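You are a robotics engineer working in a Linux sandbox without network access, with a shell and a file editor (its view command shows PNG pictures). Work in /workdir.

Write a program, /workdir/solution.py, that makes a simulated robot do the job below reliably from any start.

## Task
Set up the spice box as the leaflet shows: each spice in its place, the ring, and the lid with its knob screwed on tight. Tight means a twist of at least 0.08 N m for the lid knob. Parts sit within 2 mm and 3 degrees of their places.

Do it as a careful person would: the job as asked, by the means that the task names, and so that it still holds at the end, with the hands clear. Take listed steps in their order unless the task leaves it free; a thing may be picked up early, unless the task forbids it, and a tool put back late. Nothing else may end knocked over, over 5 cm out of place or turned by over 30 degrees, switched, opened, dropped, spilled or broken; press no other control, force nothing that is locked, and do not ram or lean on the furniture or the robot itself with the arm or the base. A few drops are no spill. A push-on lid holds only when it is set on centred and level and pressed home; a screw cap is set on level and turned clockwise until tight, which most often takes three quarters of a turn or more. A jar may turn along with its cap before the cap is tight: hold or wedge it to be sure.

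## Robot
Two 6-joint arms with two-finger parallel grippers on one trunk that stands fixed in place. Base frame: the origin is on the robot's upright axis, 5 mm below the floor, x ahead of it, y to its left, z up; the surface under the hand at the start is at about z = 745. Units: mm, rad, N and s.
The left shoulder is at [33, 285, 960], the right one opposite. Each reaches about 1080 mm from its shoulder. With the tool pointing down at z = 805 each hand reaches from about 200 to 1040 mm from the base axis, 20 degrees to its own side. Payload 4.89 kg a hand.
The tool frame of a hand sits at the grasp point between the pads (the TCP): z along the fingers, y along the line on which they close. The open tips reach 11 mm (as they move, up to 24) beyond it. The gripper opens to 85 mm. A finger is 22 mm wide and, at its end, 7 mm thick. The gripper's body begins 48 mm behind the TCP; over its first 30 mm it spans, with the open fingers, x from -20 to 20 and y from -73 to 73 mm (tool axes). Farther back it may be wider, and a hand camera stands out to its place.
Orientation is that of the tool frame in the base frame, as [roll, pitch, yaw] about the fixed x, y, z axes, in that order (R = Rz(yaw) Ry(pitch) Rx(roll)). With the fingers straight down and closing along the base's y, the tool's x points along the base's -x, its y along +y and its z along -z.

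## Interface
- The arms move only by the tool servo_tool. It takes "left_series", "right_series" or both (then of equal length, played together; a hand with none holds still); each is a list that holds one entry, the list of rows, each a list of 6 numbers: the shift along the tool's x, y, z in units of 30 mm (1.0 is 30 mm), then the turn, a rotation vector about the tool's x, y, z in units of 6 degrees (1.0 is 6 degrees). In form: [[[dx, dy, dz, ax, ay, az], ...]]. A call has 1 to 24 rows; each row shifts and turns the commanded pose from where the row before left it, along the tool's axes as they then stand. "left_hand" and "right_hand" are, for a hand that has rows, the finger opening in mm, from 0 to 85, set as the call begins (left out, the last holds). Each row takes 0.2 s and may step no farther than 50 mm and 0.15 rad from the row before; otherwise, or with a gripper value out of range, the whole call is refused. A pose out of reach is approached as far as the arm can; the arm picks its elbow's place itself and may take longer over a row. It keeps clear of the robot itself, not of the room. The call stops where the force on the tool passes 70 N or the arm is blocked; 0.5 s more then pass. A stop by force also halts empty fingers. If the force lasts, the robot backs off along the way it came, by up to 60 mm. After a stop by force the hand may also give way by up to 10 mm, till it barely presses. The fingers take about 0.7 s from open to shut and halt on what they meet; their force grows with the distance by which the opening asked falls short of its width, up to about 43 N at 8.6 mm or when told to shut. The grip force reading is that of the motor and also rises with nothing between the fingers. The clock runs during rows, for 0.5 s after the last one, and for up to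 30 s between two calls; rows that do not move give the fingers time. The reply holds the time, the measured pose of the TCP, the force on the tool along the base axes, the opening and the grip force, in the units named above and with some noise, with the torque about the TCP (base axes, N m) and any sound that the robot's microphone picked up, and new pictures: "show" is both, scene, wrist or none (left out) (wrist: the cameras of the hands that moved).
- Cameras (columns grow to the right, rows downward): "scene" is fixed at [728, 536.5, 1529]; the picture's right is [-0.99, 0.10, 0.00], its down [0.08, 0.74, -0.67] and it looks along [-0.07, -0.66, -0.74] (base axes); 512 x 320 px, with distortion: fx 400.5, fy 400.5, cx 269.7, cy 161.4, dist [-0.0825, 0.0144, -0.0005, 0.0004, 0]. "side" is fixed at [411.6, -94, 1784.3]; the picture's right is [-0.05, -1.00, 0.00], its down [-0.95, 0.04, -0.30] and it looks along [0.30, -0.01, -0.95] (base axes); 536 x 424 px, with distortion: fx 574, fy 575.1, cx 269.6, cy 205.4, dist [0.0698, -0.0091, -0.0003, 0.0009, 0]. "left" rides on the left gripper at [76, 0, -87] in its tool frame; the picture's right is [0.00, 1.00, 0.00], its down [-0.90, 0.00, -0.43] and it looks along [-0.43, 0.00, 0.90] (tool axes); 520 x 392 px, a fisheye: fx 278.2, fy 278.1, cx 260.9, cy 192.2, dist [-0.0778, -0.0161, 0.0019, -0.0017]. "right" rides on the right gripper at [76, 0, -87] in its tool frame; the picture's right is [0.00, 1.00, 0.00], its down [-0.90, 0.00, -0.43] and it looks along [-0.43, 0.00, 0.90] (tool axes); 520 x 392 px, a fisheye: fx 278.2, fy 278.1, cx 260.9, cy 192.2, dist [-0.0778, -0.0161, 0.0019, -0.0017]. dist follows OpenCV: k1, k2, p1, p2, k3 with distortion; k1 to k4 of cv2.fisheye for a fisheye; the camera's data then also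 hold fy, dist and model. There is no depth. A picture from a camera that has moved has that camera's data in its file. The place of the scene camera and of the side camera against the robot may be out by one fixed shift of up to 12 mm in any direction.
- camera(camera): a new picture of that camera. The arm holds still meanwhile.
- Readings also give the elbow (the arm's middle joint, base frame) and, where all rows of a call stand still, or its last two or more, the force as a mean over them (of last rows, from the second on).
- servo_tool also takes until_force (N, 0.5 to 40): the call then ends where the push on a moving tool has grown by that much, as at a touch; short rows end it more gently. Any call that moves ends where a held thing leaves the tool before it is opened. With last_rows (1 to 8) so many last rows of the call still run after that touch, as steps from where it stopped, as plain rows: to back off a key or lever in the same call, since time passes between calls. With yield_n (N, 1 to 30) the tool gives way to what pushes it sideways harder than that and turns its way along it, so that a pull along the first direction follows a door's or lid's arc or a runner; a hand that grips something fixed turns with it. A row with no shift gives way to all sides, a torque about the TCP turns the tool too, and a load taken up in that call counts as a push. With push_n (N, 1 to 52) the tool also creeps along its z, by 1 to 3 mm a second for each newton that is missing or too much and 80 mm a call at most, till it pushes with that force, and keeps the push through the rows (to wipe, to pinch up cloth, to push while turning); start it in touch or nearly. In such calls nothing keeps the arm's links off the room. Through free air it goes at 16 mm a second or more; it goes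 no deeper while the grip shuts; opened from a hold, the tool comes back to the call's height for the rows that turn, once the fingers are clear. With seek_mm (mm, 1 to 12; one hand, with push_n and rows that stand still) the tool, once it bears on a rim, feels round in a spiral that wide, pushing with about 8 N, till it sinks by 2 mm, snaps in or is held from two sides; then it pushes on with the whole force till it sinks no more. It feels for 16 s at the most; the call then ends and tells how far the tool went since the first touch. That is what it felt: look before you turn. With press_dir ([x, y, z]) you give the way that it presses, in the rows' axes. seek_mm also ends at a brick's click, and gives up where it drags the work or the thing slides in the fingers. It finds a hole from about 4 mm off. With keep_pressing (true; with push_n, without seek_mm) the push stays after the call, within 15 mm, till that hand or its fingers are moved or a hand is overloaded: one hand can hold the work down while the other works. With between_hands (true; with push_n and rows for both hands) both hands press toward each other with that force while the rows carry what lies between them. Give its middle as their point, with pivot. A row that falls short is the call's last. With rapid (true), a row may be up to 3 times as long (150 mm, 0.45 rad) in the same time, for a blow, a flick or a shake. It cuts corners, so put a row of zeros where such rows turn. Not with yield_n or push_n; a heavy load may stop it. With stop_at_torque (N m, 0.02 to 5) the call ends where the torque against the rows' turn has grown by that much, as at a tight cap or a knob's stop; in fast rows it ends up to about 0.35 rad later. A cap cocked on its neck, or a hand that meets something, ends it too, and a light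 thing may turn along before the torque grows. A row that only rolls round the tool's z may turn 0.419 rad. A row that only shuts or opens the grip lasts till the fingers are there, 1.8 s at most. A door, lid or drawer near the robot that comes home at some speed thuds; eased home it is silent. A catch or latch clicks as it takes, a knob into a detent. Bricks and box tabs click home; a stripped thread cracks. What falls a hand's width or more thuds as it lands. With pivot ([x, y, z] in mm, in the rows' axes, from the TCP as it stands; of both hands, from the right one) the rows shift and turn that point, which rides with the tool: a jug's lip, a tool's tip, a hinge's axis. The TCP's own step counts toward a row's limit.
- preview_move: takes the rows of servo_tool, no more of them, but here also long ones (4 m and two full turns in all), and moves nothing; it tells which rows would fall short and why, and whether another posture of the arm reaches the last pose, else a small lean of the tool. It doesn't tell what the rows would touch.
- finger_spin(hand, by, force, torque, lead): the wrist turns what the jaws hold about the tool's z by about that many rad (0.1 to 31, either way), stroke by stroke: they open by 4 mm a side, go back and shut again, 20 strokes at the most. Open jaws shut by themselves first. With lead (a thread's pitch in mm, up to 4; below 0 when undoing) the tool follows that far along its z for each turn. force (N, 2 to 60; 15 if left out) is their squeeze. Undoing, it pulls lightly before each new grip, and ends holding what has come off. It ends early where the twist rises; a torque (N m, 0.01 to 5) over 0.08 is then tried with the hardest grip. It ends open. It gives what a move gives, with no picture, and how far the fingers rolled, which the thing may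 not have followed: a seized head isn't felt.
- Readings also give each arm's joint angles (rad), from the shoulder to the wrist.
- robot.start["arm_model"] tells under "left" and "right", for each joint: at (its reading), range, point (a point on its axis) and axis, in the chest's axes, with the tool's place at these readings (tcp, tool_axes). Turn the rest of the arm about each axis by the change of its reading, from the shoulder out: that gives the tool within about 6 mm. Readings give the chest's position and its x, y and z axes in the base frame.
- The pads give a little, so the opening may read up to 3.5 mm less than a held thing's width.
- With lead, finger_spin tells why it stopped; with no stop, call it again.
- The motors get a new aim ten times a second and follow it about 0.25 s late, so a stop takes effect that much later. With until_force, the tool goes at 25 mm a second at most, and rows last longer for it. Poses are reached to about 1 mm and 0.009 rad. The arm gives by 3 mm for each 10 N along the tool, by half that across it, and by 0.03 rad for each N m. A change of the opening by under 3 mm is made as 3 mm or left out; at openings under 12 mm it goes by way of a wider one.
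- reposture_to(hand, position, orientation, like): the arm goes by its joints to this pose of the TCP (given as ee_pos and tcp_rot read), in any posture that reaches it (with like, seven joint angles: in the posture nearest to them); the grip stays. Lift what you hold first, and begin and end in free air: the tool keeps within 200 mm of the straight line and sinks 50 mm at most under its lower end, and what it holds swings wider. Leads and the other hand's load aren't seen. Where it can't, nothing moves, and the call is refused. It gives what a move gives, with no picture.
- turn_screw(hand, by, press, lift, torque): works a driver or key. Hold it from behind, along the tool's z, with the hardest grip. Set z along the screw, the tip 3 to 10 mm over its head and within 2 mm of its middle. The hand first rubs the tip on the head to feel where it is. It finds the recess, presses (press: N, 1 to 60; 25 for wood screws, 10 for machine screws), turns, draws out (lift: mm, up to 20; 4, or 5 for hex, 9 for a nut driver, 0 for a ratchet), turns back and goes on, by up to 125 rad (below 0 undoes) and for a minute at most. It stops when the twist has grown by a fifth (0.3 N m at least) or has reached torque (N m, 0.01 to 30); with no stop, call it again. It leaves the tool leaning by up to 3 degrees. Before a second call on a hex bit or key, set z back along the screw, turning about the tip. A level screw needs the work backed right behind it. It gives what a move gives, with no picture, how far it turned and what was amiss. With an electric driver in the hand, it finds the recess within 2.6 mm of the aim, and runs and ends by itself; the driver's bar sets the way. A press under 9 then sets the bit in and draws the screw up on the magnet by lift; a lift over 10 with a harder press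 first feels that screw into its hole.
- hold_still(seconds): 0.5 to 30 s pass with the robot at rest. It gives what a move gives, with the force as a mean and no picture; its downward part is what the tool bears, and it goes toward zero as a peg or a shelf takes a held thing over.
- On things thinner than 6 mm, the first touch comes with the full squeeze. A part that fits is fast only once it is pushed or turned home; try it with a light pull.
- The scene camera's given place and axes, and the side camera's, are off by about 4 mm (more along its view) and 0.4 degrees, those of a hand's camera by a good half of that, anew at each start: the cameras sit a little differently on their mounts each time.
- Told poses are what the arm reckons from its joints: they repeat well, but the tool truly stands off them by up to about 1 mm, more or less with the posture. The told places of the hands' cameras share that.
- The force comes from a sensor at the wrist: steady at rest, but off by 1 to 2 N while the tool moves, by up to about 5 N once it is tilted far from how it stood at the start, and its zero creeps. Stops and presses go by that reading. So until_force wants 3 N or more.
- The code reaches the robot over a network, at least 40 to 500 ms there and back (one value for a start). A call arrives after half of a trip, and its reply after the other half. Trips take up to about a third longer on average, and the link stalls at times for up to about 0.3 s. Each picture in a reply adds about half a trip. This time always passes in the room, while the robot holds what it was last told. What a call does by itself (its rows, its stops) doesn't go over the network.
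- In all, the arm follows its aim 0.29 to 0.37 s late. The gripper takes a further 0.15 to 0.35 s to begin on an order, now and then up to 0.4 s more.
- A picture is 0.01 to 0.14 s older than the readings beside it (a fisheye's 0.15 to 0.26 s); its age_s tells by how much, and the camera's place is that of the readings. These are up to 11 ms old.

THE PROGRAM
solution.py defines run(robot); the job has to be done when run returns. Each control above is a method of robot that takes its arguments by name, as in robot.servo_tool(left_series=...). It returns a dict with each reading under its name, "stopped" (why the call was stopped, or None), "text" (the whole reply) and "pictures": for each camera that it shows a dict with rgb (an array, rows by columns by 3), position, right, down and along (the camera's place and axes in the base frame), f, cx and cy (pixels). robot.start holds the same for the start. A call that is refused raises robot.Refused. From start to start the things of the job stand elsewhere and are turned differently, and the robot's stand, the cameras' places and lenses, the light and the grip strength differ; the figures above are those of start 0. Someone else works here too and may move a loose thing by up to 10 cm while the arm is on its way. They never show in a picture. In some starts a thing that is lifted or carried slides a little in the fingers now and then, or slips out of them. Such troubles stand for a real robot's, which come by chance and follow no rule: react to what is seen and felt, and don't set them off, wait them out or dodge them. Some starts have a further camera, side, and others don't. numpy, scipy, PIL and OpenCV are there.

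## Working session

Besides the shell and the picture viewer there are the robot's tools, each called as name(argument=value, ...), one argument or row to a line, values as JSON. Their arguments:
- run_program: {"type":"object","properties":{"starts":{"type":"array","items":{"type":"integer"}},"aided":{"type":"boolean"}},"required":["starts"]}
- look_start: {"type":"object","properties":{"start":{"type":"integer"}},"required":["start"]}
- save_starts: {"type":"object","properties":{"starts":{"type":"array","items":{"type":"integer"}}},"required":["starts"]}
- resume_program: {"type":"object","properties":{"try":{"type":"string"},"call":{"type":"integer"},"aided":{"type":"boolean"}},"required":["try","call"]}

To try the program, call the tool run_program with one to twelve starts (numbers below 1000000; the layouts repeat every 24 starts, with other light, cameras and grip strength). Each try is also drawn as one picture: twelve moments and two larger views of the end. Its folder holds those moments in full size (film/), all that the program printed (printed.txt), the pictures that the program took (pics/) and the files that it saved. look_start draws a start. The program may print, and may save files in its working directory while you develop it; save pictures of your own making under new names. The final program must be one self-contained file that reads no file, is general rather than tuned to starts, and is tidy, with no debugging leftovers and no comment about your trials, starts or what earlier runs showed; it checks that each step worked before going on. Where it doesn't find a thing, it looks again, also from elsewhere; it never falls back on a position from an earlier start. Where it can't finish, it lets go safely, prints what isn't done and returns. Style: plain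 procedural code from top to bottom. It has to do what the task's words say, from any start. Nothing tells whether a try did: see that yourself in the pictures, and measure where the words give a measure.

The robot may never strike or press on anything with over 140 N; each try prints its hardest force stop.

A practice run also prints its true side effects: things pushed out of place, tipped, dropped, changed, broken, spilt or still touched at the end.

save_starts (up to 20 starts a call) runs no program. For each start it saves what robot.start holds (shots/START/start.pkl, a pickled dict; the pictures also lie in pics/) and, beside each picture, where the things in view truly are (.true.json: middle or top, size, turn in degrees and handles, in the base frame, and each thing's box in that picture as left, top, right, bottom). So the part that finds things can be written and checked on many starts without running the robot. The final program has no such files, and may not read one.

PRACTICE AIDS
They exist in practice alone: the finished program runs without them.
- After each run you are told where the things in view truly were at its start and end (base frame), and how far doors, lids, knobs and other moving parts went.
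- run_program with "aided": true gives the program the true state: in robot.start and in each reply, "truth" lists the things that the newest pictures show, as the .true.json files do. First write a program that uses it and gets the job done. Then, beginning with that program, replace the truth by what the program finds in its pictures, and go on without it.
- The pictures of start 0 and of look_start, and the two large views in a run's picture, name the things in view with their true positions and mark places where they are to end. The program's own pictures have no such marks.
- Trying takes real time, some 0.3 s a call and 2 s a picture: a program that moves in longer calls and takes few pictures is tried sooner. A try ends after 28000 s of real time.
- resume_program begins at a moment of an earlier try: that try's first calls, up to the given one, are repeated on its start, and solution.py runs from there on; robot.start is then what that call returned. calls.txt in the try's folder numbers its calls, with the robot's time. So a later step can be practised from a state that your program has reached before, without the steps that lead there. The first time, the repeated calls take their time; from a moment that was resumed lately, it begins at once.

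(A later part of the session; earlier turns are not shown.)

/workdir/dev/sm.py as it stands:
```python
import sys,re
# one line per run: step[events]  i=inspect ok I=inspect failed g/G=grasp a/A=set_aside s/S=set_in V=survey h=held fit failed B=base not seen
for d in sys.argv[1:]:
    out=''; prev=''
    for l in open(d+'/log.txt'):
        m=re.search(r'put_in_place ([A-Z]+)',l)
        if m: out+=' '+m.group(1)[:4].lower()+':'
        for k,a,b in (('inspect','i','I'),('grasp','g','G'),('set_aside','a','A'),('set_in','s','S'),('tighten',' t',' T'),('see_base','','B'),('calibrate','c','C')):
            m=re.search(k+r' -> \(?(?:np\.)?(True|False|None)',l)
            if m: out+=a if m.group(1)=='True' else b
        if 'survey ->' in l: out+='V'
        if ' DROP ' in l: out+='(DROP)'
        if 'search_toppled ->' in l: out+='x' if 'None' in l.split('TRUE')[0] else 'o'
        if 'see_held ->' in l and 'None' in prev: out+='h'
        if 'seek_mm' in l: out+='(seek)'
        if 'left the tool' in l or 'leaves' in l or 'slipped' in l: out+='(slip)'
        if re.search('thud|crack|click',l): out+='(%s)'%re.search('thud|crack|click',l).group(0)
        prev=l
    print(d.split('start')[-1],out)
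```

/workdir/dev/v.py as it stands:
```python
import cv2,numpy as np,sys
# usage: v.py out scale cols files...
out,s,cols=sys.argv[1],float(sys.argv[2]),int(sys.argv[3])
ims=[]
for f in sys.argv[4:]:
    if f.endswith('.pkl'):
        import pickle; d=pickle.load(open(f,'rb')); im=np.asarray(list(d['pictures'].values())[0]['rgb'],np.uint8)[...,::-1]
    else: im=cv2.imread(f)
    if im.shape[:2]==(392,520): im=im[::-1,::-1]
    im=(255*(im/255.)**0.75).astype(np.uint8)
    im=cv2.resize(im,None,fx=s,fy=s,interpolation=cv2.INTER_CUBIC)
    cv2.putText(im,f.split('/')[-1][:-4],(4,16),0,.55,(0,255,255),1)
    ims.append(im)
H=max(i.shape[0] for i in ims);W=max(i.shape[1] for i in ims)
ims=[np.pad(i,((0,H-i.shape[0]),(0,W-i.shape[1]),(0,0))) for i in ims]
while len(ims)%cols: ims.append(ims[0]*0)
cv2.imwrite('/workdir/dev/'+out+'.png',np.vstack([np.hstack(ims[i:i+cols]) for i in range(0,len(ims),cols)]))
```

run_program(
  starts=[60,61,62,63,64,65],
  aided=true,
)

```text
start 60: the program ran to its end; ended at 955 s after 563 calls; force stops 0; side effects: none; picture: runs/020_start60/film.png
truly, at the start (base frame, mm): spice tin middle [684.0, -189.0, 782.0], turned -101.0 degrees; salt cup middle [891.0, 1.0, 775.0], turned 79.0 degrees; turmeric cup middle [837.0, -189.0, 775.0], turned 169.0 degrees; mustard cup middle [810.0, -417.0, 775.0], turned 79.0 degrees; chilli cup middle [947.0, 89.0, 775.0], turned -139.0 degrees; coriander cup middle [841.0, -509.0, 775.0], turned 11.0 degrees; cardamom cup middle [875.0, -83.0, 775.0], turned 79.0 degrees; clove cup middle [826.0, -333.0, 775.0], turned 79.0 degrees; sealing ring middle [733.0, 92.0, 762.0], turned -176.0 degrees; glazed lid middle [639.0, -424.0, 773.0], turned 79.0 degrees;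 lid knob middle [855.0, -250.0, 770.0], turned -108.0 degrees; spice board middle [735.0, -198.0, 751.0], turned -101.0 degrees
truly, at the end (base frame, mm): spice tin middle [685.0, -189.0, 782.0], turned -101.0 degrees; salt cup middle [685.0, -189.0, 779.0], turned 148.0 degrees; turmeric cup middle [747.0, -201.0, 779.0], turned 177.0 degrees; mustard cup middle [727.0, -141.0, 779.0], turned 139.0 degrees; chilli cup middle [663.0, -128.0, 779.0], turned 176.0 degrees; coriander cup middle [622.0, -177.0, 779.0], turned 10.0 degrees; cardamom cup middle [643.0, -237.0, 779.0], turned 113.0 degrees; clove cup middle [706.0, -250.0, 779.0], turned 19.0 degrees; sealing ring middle [684.0, -188.0, 807.0], turned 180.0 degrees; glazed lid middle [685.0, -188.0, 814.0], turned 81.0 degrees; lid knob middle [685.0, -188.0, 832.0], turned -115.0 degrees; pump impeller middle [611.0, 535.0, 762.0], turned 100.0 degrees; pump cover middle [694.0, 520.0, 759.0], turned 80.0 degrees; bearing ring middle [778.0, 506.0, 751.0], turned 80.0 degrees
The spice box is set up.

start 61: the program ran to its end; ended at 2205 s after 916 calls; force stops 0; side effects: none; picture: runs/020_start61/film.png
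truly, at the start (base frame, mm): spice tin middle [694.0, -27.0, 780.0], turned -80.0 degrees; salt cup middle [801.0, 216.0, 773.0], turned -77.0 degrees; turmeric cup middle [828.0, 61.0, 773.0], turned -104.0 degrees; mustard cup middle [894.0, -194.0, 773.0], turned 100.0 degrees; chilli cup middle [803.0, 308.0, 773.0], turned 100.0 degrees; coriander cup middle [977.0, -305.0, 770.0], turned -89.0 degrees; cardamom cup middle [833.0, 140.0, 773.0], turned 100.0 degrees; clove cup middle [879.0, -111.0, 773.0], turned 100.0 degrees; sealing ring middle [651.0, 209.0, 760.0], turned 100.0 degrees; glazed lid middle [737.0, -263.0, 771.0], turned 100.0 degrees; lid knob middle [847.0, -49.0, 768.0], turned 113.0 degrees; spice board middle [745.0, -18.0, 749.0], turned -80.0 degrees; napkin middle [716.0, 471.0, 770.0], its own corners [[844.0, 449.0, 745.0], [719.0, 459.0, 745.0], [660.0, 406.0, 745.0], [726.0, 575.0, 747.0]], 20% lying open
truly, at the end (base frame, mm): spice tin middle [694.0, -27.0, 780.0], turned -80.0 degrees; salt cup middle [693.0, -27.0, 777.0], turned -134.0 degrees; turmeric cup middle [756.0, -16.0, 777.0], turned 37.0 degrees; mustard cup middle [715.0, 34.0, 777.0], turned 158.0 degrees; chilli cup middle [652.0, 21.0, 777.0], turned -57.0 degrees; coriander cup middle [631.0, -39.0, 777.0], turned -106.0 degrees; cardamom cup middle [673.0, -87.0, 777.0], turned 100.0 degrees; clove cup middle [736.0, -77.0, 777.0], turned 44.0 degrees; sealing ring middle [693.0, -27.0, 805.0], turned 99.0 degrees; glazed lid middle [693.0, -28.0, 812.0], turned 100.0 degrees; lid knob middle [810.0, -44.0, 768.0], turned 109.0 degrees; pump cover middle [473.0, 650.0, 757.0], turned 99.0 degrees; pump impeller middle [389.0, 637.0, 760.0],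 turned 119.0 degrees; napkin middle [716.0, 471.0, 770.0], its own corners [[844.0, 449.0, 745.0], [719.0, 459.0, 745.0], [660.0, 406.0, 745.0], [726.0, 575.0, 747.0]], 20% lying open; bearing ring middle [557.0, 663.0, 749.0], turned 99.0 degrees; knurled nut middle [636.0, 676.0, 754.0], turned 99.0 degrees
Not done: knob

start 62: the program ran to its end; ended at 862 s after 485 calls; force stops 0; side effects: none; picture: runs/020_start62/film.png
truly, at the start (base frame, mm): spice tin middle [658.0, -107.0, 785.0], turned -86.0 degrees; salt cup middle [795.0, 125.0, 778.0], turned -118.0 degrees; turmeric cup middle [820.0, -40.0, 778.0], turned 94.0 degrees; mustard cup middle [839.0, -294.0, 778.0], turned 94.0 degrees; chilli cup middle [802.0, 215.0, 778.0], turned 94.0 degrees; coriander cup middle [839.0, -408.0, 778.0], turned 97.0 degrees; cardamom cup middle [814.0, 45.0, 778.0], turned 94.0 degrees; clove cup middle [672.0, -256.0, 778.0], turned -25.0 degrees; sealing ring middle [640.0, 133.0, 765.0], turned 94.0 degrees; glazed lid middle [675.0, -424.0, 776.0], turned 91.0 degrees; lid knob middle [827.0, -125.0, 773.0], turned 94.0 degrees; napkin middle [721.0, 388.0, 774.0], its own corners [[847.0, 356.0, 750.0], [723.0, 376.0, 750.0], [660.0, 328.0, 750.0], [740.0, 491.0, 752.0]], 20% lying open; spice board middle [710.0, -103.0, 754.0], turned -86.0 degrees; knurled nut middle [659.0, 599.0, 759.0], turned 94.0 degrees
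truly, at the end (base frame, mm): spice tin middle [658.0, -107.0, 785.0], turned -86.0 degrees; salt cup middle [659.0, -106.0, 782.0], turned -1.0 degrees; turmeric cup middle [722.0, -101.0, 782.0], turned 93.0 degrees; mustard cup middle [687.0, -48.0, 782.0], turned 155.0 degrees; chilli cup middle [622.0, -54.0, 782.0], turned 70.0 degrees; coriander cup middle [594.0, -112.0, 782.0], turned 16.0 degrees; cardamom cup middle [631.0, -164.0, 782.0], turned 155.0 degrees; clove cup middle [694.0, -159.0, 782.0], turned -81.0 degrees; sealing ring middle [659.0, -106.0, 810.0], turned 92.0 degrees; glazed lid middle [659.0, -107.0, 817.0], turned 91.0 degrees; lid knob middle [659.0, -107.0, 835.0], turned 95.0 degrees; pump cover middle [494.0, 587.0, 762.0], turned 94.0 degrees; pump impeller middle [409.0, 581.0, 765.0], turned 114.0 degrees; bearing ring middle [579.0, 593.0, 754.0], turned 94.0 degrees; napkin middle [721.0, 388.0, 774.0], its own corners [[847.0, 356.0, 750.0], [723.0, 376.0, 750.0], [660.0, 328.0, 750.0], [740.0, 491.0, 752.0]], 20% lying open; knurled nut middle [659.0, 599.0, 759.0], turned 94.0 degrees
The spice box is set up.

start 63: the program ran to its end; ended at 1083 s after 579 calls; force stops 0; side effects: none; picture: runs/020_start63/film.png
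truly, at the start (base frame, mm): spice tin middle [684.0, -144.0, 777.0], turned -92.0 degrees; salt cup middle [861.0, 74.0, 770.0], turned 88.0 degrees; turmeric cup middle [837.0, -91.0, 770.0], turned -138.0 degrees; mustard cup middle [843.0, -351.0, 770.0], turned 88.0 degrees; chilli cup middle [840.0, 168.0, 770.0], turned -2.0 degrees; coriander cup middle [901.0, -465.0, 766.0], turned 180.0 degrees; cardamom cup middle [857.0, -11.0, 770.0], turned 88.0 degrees; clove cup middle [846.0, -266.0, 770.0], turned 88.0 degrees; sealing ring middle [695.0, 96.0, 757.0], turned 88.0 degrees; glazed lid middle [674.0, -384.0, 767.0], turned 88.0 degrees; lid knob middle [823.0, -181.0, 764.0], turned 113.0 degrees; napkin middle [804.0, 340.0, 766.0], its own corners [[925.0, 293.0, 741.0], [804.0, 328.0, 741.0], [736.0, 287.0, 741.0], [834.0, 440.0, 743.0]], 20% lying open; spice board middle [736.0, -146.0, 746.0], turned -92.0 degrees; pump cover middle [601.0, 564.0, 754.0], turned 88.0 degrees; bearing ring middle [686.0, 560.0, 746.0], turned 88.0 degrees; pump impeller middle [516.0, 568.0, 757.0], turned 108.0 degrees
truly, at the end (base frame, mm): spice tin middle [685.0, -144.0, 777.0], turned -92.0 degrees; salt cup middle [685.0, -144.0, 774.0], turned 92.0 degrees; turmeric cup middle [749.0, -146.0, 774.0], turned -161.0 degrees; mustard cup middle [719.0, -89.0, 774.0], turned -97.0 degrees; chilli cup middle [655.0, -87.0, 774.0], turned -57.0 degrees; coriander cup middle [621.0, -142.0, 774.0], turned 110.0 degrees; cardamom cup middle [651.0, -198.0, 774.0], turned 118.0 degrees; clove cup middle [715.0, -201.0, 774.0], turned 87.0 degrees; sealing ring middle [685.0, -143.0, 802.0], turned 85.0 degrees; glazed lid middle [686.0, -144.0, 808.0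], turned 91.0 degrees; lid knob middle [686.0, -144.0, 826.0], turned 96.0 degrees; pump cover middle [601.0, 564.0, 754.0], turned 88.0 degrees; bearing ring middle [686.0, 560.0, 746.0], turned 88.0 degrees
The spice box is set up.

start 64: the program ran to its end; ended at 1869 s after 722 calls; force stops 0; side effects: none; picture: runs/020_start64/film.png
truly, at the start (base frame, mm): spice tin middle [674.0, -134.0, 780.0], turned -87.0 degrees; salt cup middle [830.0, 99.0, 773.0], turned 93.0 degrees; turmeric cup middle [838.0, -71.0, 773.0], turned 93.0 degrees; mustard cup middle [850.0, -326.0, 773.0], turned 93.0 degrees; chilli cup middle [770.0, 189.0, 773.0], turned -115.0 degrees; coriander cup middle [854.0, -410.0, 773.0], turned 93.0 degrees; cardamom cup middle [834.0, 14.0, 773.0], turned 93.0 degrees; clove cup middle [846.0, -241.0, 773.0], turned 93.0 degrees; sealing ring middle [624.0, 88.0, 760.0], turned -175.0 degrees; glazed lid middle [676.0, -392.0, 770.0], turned -87.0 degrees; lid knob middle [842.0, -156.0, 767.0], turned 93.0 degrees; napkin middle [749.0, 359.0, 769.0], its own corners [[875.0, 324.0, 744.0], [751.0, 347.0, 744.0], [687.0, 301.0, 744.0], [771.0, 462.0, 746.0]], 20% lying open; spice board middle [726.0, -131.0, 749.0], turned -87.0 degrees; knurled nut middle [693.0, 572.0, 753.0], turned 93.0 degrees; bearing ring middle [613.0, 568.0, 749.0], turned 93.0 degrees; pump cover middle [528.0, 564.0, 757.0], turned 93.0 degrees
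truly, at the end (base frame, mm): spice tin middle [674.0, -134.0, 780.0], turned -87.0 degrees; salt cup middle [674.0, -133.0, 777.0], turned 92.0 degrees; turmeric cup middle [800.0, -136.0, 780.0], turned -176.0 degrees; mustard cup middle [703.0, -77.0, 777.0], turned -168.0 degrees; chilli cup middle [639.0, -79.0, 777.0], turned -178.0 degrees; coriander cup middle [854.0, -410.0, 773.0], turned 93.0 degrees; cardamom cup middle [834.0, 14.0, 773.0], turned 93.0 degrees; clove cup middle [846.0, -241.0, 773.0], turned 93.0 degrees; sealing ring middle [624.0, 88.0, 760.0], turned -175.0 degrees; glazed lid middle [676.0, -392.0, 770.0], turned -87.0 degrees; lid knob middle [844.0, -158.0, 767.0], turned 96.0 degrees; pump impeller middle [443.0, 560.0, 760.0], turned 113.0 degrees; pump cover middle [528.0, 564.0, 757.0], turned 93.0 degrees; bearing ring middle [613.0, 568.0, 749.0], turned 93.0 degrees; knurled nut middle [693.0, 572.0, 753.0], turned 93.0 degrees; napkin middle [749.0, 359.0, 769.0], its own corners [[875.0, 324.0, 744.0], [751.0, 347.0, 744.0], [687.0, 301.0, 744.0], [771.0, 462.0, 746.0]], 20% lying open
Not done: turmeric, clove, cardamom, coriander, ring, lid, knob

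start 65: the program ran to its end; ended at 1767 s after 828 calls; force stops 0; side effects: none; picture: runs/020_start65/film.png
truly, at the start (base frame, mm): spice tin middle [715.0, -168.0, 780.0], turned -88.0 degrees; salt cup middle [874.0, 62.0, 773.0], turned 92.0 degrees; turmeric cup middle [865.0, -123.0, 773.0], turned 148.0 degrees; mustard cup middle [889.0, -362.0, 773.0], turned 92.0 degrees; chilli cup middle [901.0, 135.0, 773.0], turned 72.0 degrees; coriander cup middle [892.0, -447.0, 773.0], turned 92.0 degrees; cardamom cup middle [827.0, -12.0, 773.0], turned -77.0 degrees; clove cup middle [886.0, -277.0, 773.0], turned 92.0 degrees; sealing ring middle [668.0, 55.0, 760.0], turned 175.0 degrees; glazed lid middle [724.0, -408.0, 771.0], turned 92.0 degrees; lid knob middle [883.0, -192.0, 768.0], turned 92.0 degrees; spice board middle [767.0, -166.0, 749.0], turned -88.0 degrees; napkin middle [797.0, 324.0, 770.0], its own corners [[922.0, 287.0, 745.0], [798.0, 312.0, 745.0], [734.0, 266.0, 745.0], [820.0, 426.0, 747.0]], 20% lying open; pump cover middle [578.0, 532.0, 757.0], turned 92.0 degrees; pump impeller middle [493.0, 529.0, 760.0], turned 112.0 degrees; bearing ring middle [663.0, 534.0, 749.0], turned 92.0 degrees
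truly, at the end (base frame, mm): spice tin middle [716.0, -168.0, 780.0], turned -88.0 degrees; salt cup middle [716.0, -168.0, 777.0], turned -3.0 degrees; turmeric cup middle [780.0, -165.0, 777.0], turned 165.0 degrees; mustard cup middle [746.0, -111.0, 777.0], turned 151.0 degrees; chilli cup middle [682.0, -113.0, 777.0], turned 158.0 degrees; coriander cup middle [652.0, -170.0, 777.0], turned 82.0 degrees; cardamom cup middle [686.0, -224.0, 777.0], turned -19.0 degrees; clove cup middle [750.0, -222.0, 777.0], turned 31.0 degrees; sealing ring middle [716.0, -167.0, 805.0], turned 170.0 degrees; glazed lid middle [716.0, -168.0, 812.0], turned 92.0 degrees; lid knob middle [716.0, -168.0, 830.0], turned 92.0 degrees; bearing ring middle [663.0, 534.0, 749.0], turned 92.0 degrees; knurled nut middle [743.0, 537.0, 754.0], turned 92.0 degrees
The spice box is set up.
```

```bash
cd /workdir; for d in runs/020_*; do python dev/sm.py $d; grep -h DROP $d/log.txt | sed -e 's/.*DROP \([a-z]*\).*tilt \([0-9]*\).*/\1:\2/' | tr '\n' ' '; echo; done
```

```text
60 cV salt:ciGVig(DROP)VxooigaIVigsi chil:igaig(DROP)Vigsi must:ig(DROP)Vigsi turm:ig(thud)(DROP)Vigsi clov:igsi card:ig(DROP)Vigsi cori:ig(DROP)Vigsi ring:ig(DROP)Vigsi lid:ig(DROP)Vigsi knob:oig(DROP)Voigsoi tioi
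salt:90 chilli:0 mustard:18 turmeric:0 cardamom:0 coriander:0 ring:19 lid:18 knob:0 
61 cV salt:cig(slip)AVigaigsi chil:igaigsi must:ig(DROP)Voooigaigsi turm:igaig(DROP)VigaIVoooighaigsi clov:iGVigsi card:igaig(DROP)Vigsi cori:igaig(DROP)Vigsi ring:ig(DROP)Vigsi lid:ig(DROP)Vigsi knob:oig(DROP)VxxIVxxIVxxIVxxIVxxIVxxIVxxIVxxIVxxIVxxIVxxIVxxIVxxIVxxIVxxIVx
mustard:74 turmeric:165 cardamom:0 coriander:14 ring:20 lid:19 knob:0 
62 cV salt:igaigsi chil:cigaig(DROP)Voooighaigsi must:igsi turm:igsi clov:iGVig(DROP)Vigsi card:igsi cori:ig(DROP)Vigsi ring:ig(DROP)Vigsi lid:ig(DROP)Vigsi knob:oig(DROP)Voigsoi tioi
chilli:68 clove:0 coriander:12 ring:17 lid:0 knob:1 
63 cV salt:cigaigsIVi chil:igaigBsi must:ig(DROP)Voooigaigsi turm:ig(thud)(DROP)Vigsi clov:ig(DROP)Vigsi card:ig(DROP)Vigsi cori:igaigsi ring:ig(DROP)Vigsi lid:ig(DROP)Vigsi knob:oig(DROP)VigaoIVooighaoigsoi tioi
mustard:75 turmeric:0 clove:0 cardamom:13 ring:20 lid:17 knob:180 
64 cV salt:ciGVig(DROP)Vigsi chil:igaig(thud)(DROP)Vigsi must:ig(DROP)Voooighaigsi turm:ig(DROP)VoooiGVoooiGVoooiGVoooiGVoooiGVoooiGVoooiGVoooiGVoooiGVoooiGVoooiGVooxIVoooiGVoooiGVoooiGVo
salt:0 chilli:0 mustard:72 turmeric:90 
65 cV salt:ciGVig(DROP)VoooighaIVigsigsi chil:ig(slip)AVxoxIVoooigaIVoooigaig(thud)(DROP)Voooig(slip)AVoooighaIVigsi must:igsi turm:ig(thud)(DROP)Vigsi clov:igsi card:ig(DROP)Vigsi cori:ig(slip)SVig(slip)SVig(slip)SVoooighaIVigsi ring:ig(DROP)Vigsi lid:ig(DROP)Vigsi knob:oig(DROP)Voigsoi tioi
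salt:90 chilli:90 turmeric:0 cardamom:0 ring:19 lid:0 knob:1 
```

```bash
cd /workdir && cat > dev/f.sh <<'EOF'
grep -v -E "^ {10,}[a-z]" | sed -e 's/  */ /g' -e "s/ \[\]$//" -e 's/STOP stopped in row/STOP/' -e 's/(.* hand): the force on the tool changed by as much as was asked; the//' -e 's/ from \[[^]]*\]//' -e 's/^ *[0-9.]* //' | awk '/ pic /{p=p" "$3; next} {print $0, (p?"pics"p:""); p=""}' | cut -c1-${W:-200}
EOF
awk '/DROP knob/{f++} f' runs/020_start61/log.txt | bash dev/f.sh | head -9; awk '/DROP turm/{f++} f' runs/020_start64/log.txt | bash dev/f.sh | head -16
```

```text
c571 DROP knob [810.12 -44.67] TRUE [810.0, -44.0, 768.0] top 781.0 tilt 0 yaw 109.0 
c571 survey (1, 'knob') 
c585 survey ->  pics 188 189 190 191 192 193 194
c585 search_toppled -> None 0.00 TRUE [810.0, -44.0, 768.0] top 781.0 tilt 0 yaw 109.0 
c585 inspect ('right', 'knob') 
c589 fit -> knob None sup  pics 195 196
c593 search_toppled -> None 0.00 TRUE [810.0, -44.0, 768.0] top 781.0 tilt 0 yaw 109.0 pics 197 198
c593 inspect -> False [809.9 -44.6 781.0 | 0.0 0.0 0.0] TRUE [810.0, -44.0, 768.0] top 781.0 tilt 0 yaw 109.0 
c593 survey (2, 'knob') 
c247 DROP turmeric [802.25 -92.84] TRUE [799.0, -136.0, 780.0] top 810.0 tilt 90 yaw -176.0 
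c247 survey (1, 'turmeric') 
c261 seated -> clove False err [136.3 -53.6 -3.2 | 0.3 -0.2 -2.8] pics 88 89 90 91 92 93 94
c261 seated -> cardamom False err [188.8 205.2 -3.7 | -2.7 0.4 -2.8] 
c261 seated -> coriander False err [242.6 -273.8 -2.2 | -1.0 -1.5 -2.8] 
c261 seated -> mustard True err [-0.3 1.7 -0.9 | -7.4 7.1 -2.8] 
c261 seated -> chilli True err [-1.4 1.4 -0.5 | 0.9 1.7 -2.8] 
c261 seated -> salt True err [-0.3 1.9 -0.5 | 2.0 0.4 -2.8] 
c261 survey ->  
c261 search_toppled -> [804.8 -155.3 778.0 | 88.3 13.3 -0.0] 0.45 TRUE [799.0, -136.0, 780.0] top 810.0 tilt 90 yaw -176.0 
c261 inspect ('right', 'turmeric') 
c269 search_toppled -> [817.2 -224.4 814.0 | -22.8 -39.4 0.0] 0.52 TRUE [799.0, -136.0, 780.0] top 810.0 tilt 90 yaw -176.0 pics 95 96 97 98
c273 search_toppled -> [830.7 -239.2 823.0 | -6.4 -33.2 0.0] 0.48 TRUE [799.0, -136.0, 780.0] top 810.0 tilt 90 yaw -176.0 pics 99 100
c273 inspect -> True [830.7 -239.2 823.0 | -6.4 -33.2 0.0] TRUE [799.0, -136.0, 780.0] top 810.0 tilt 90 yaw -176.0 
c273 seated -> turmeric False err [90.5 -107.9 29.4 | -6.5 -33.2 -2.8] 
c273 grasp turmeric right cost 45.8 yaw -7 op 72 direct False tcp [ 833.99 -239.61 823.18] z [ 0.36 -0.08 -0.93] 
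```

```bash
cd /workdir && python dev/v.py a 0.95 3 runs/020_start61/v{192,195,196,197}.pkl runs/020_start64/v0{96,97}.pkl
```

```text
(no output)
```

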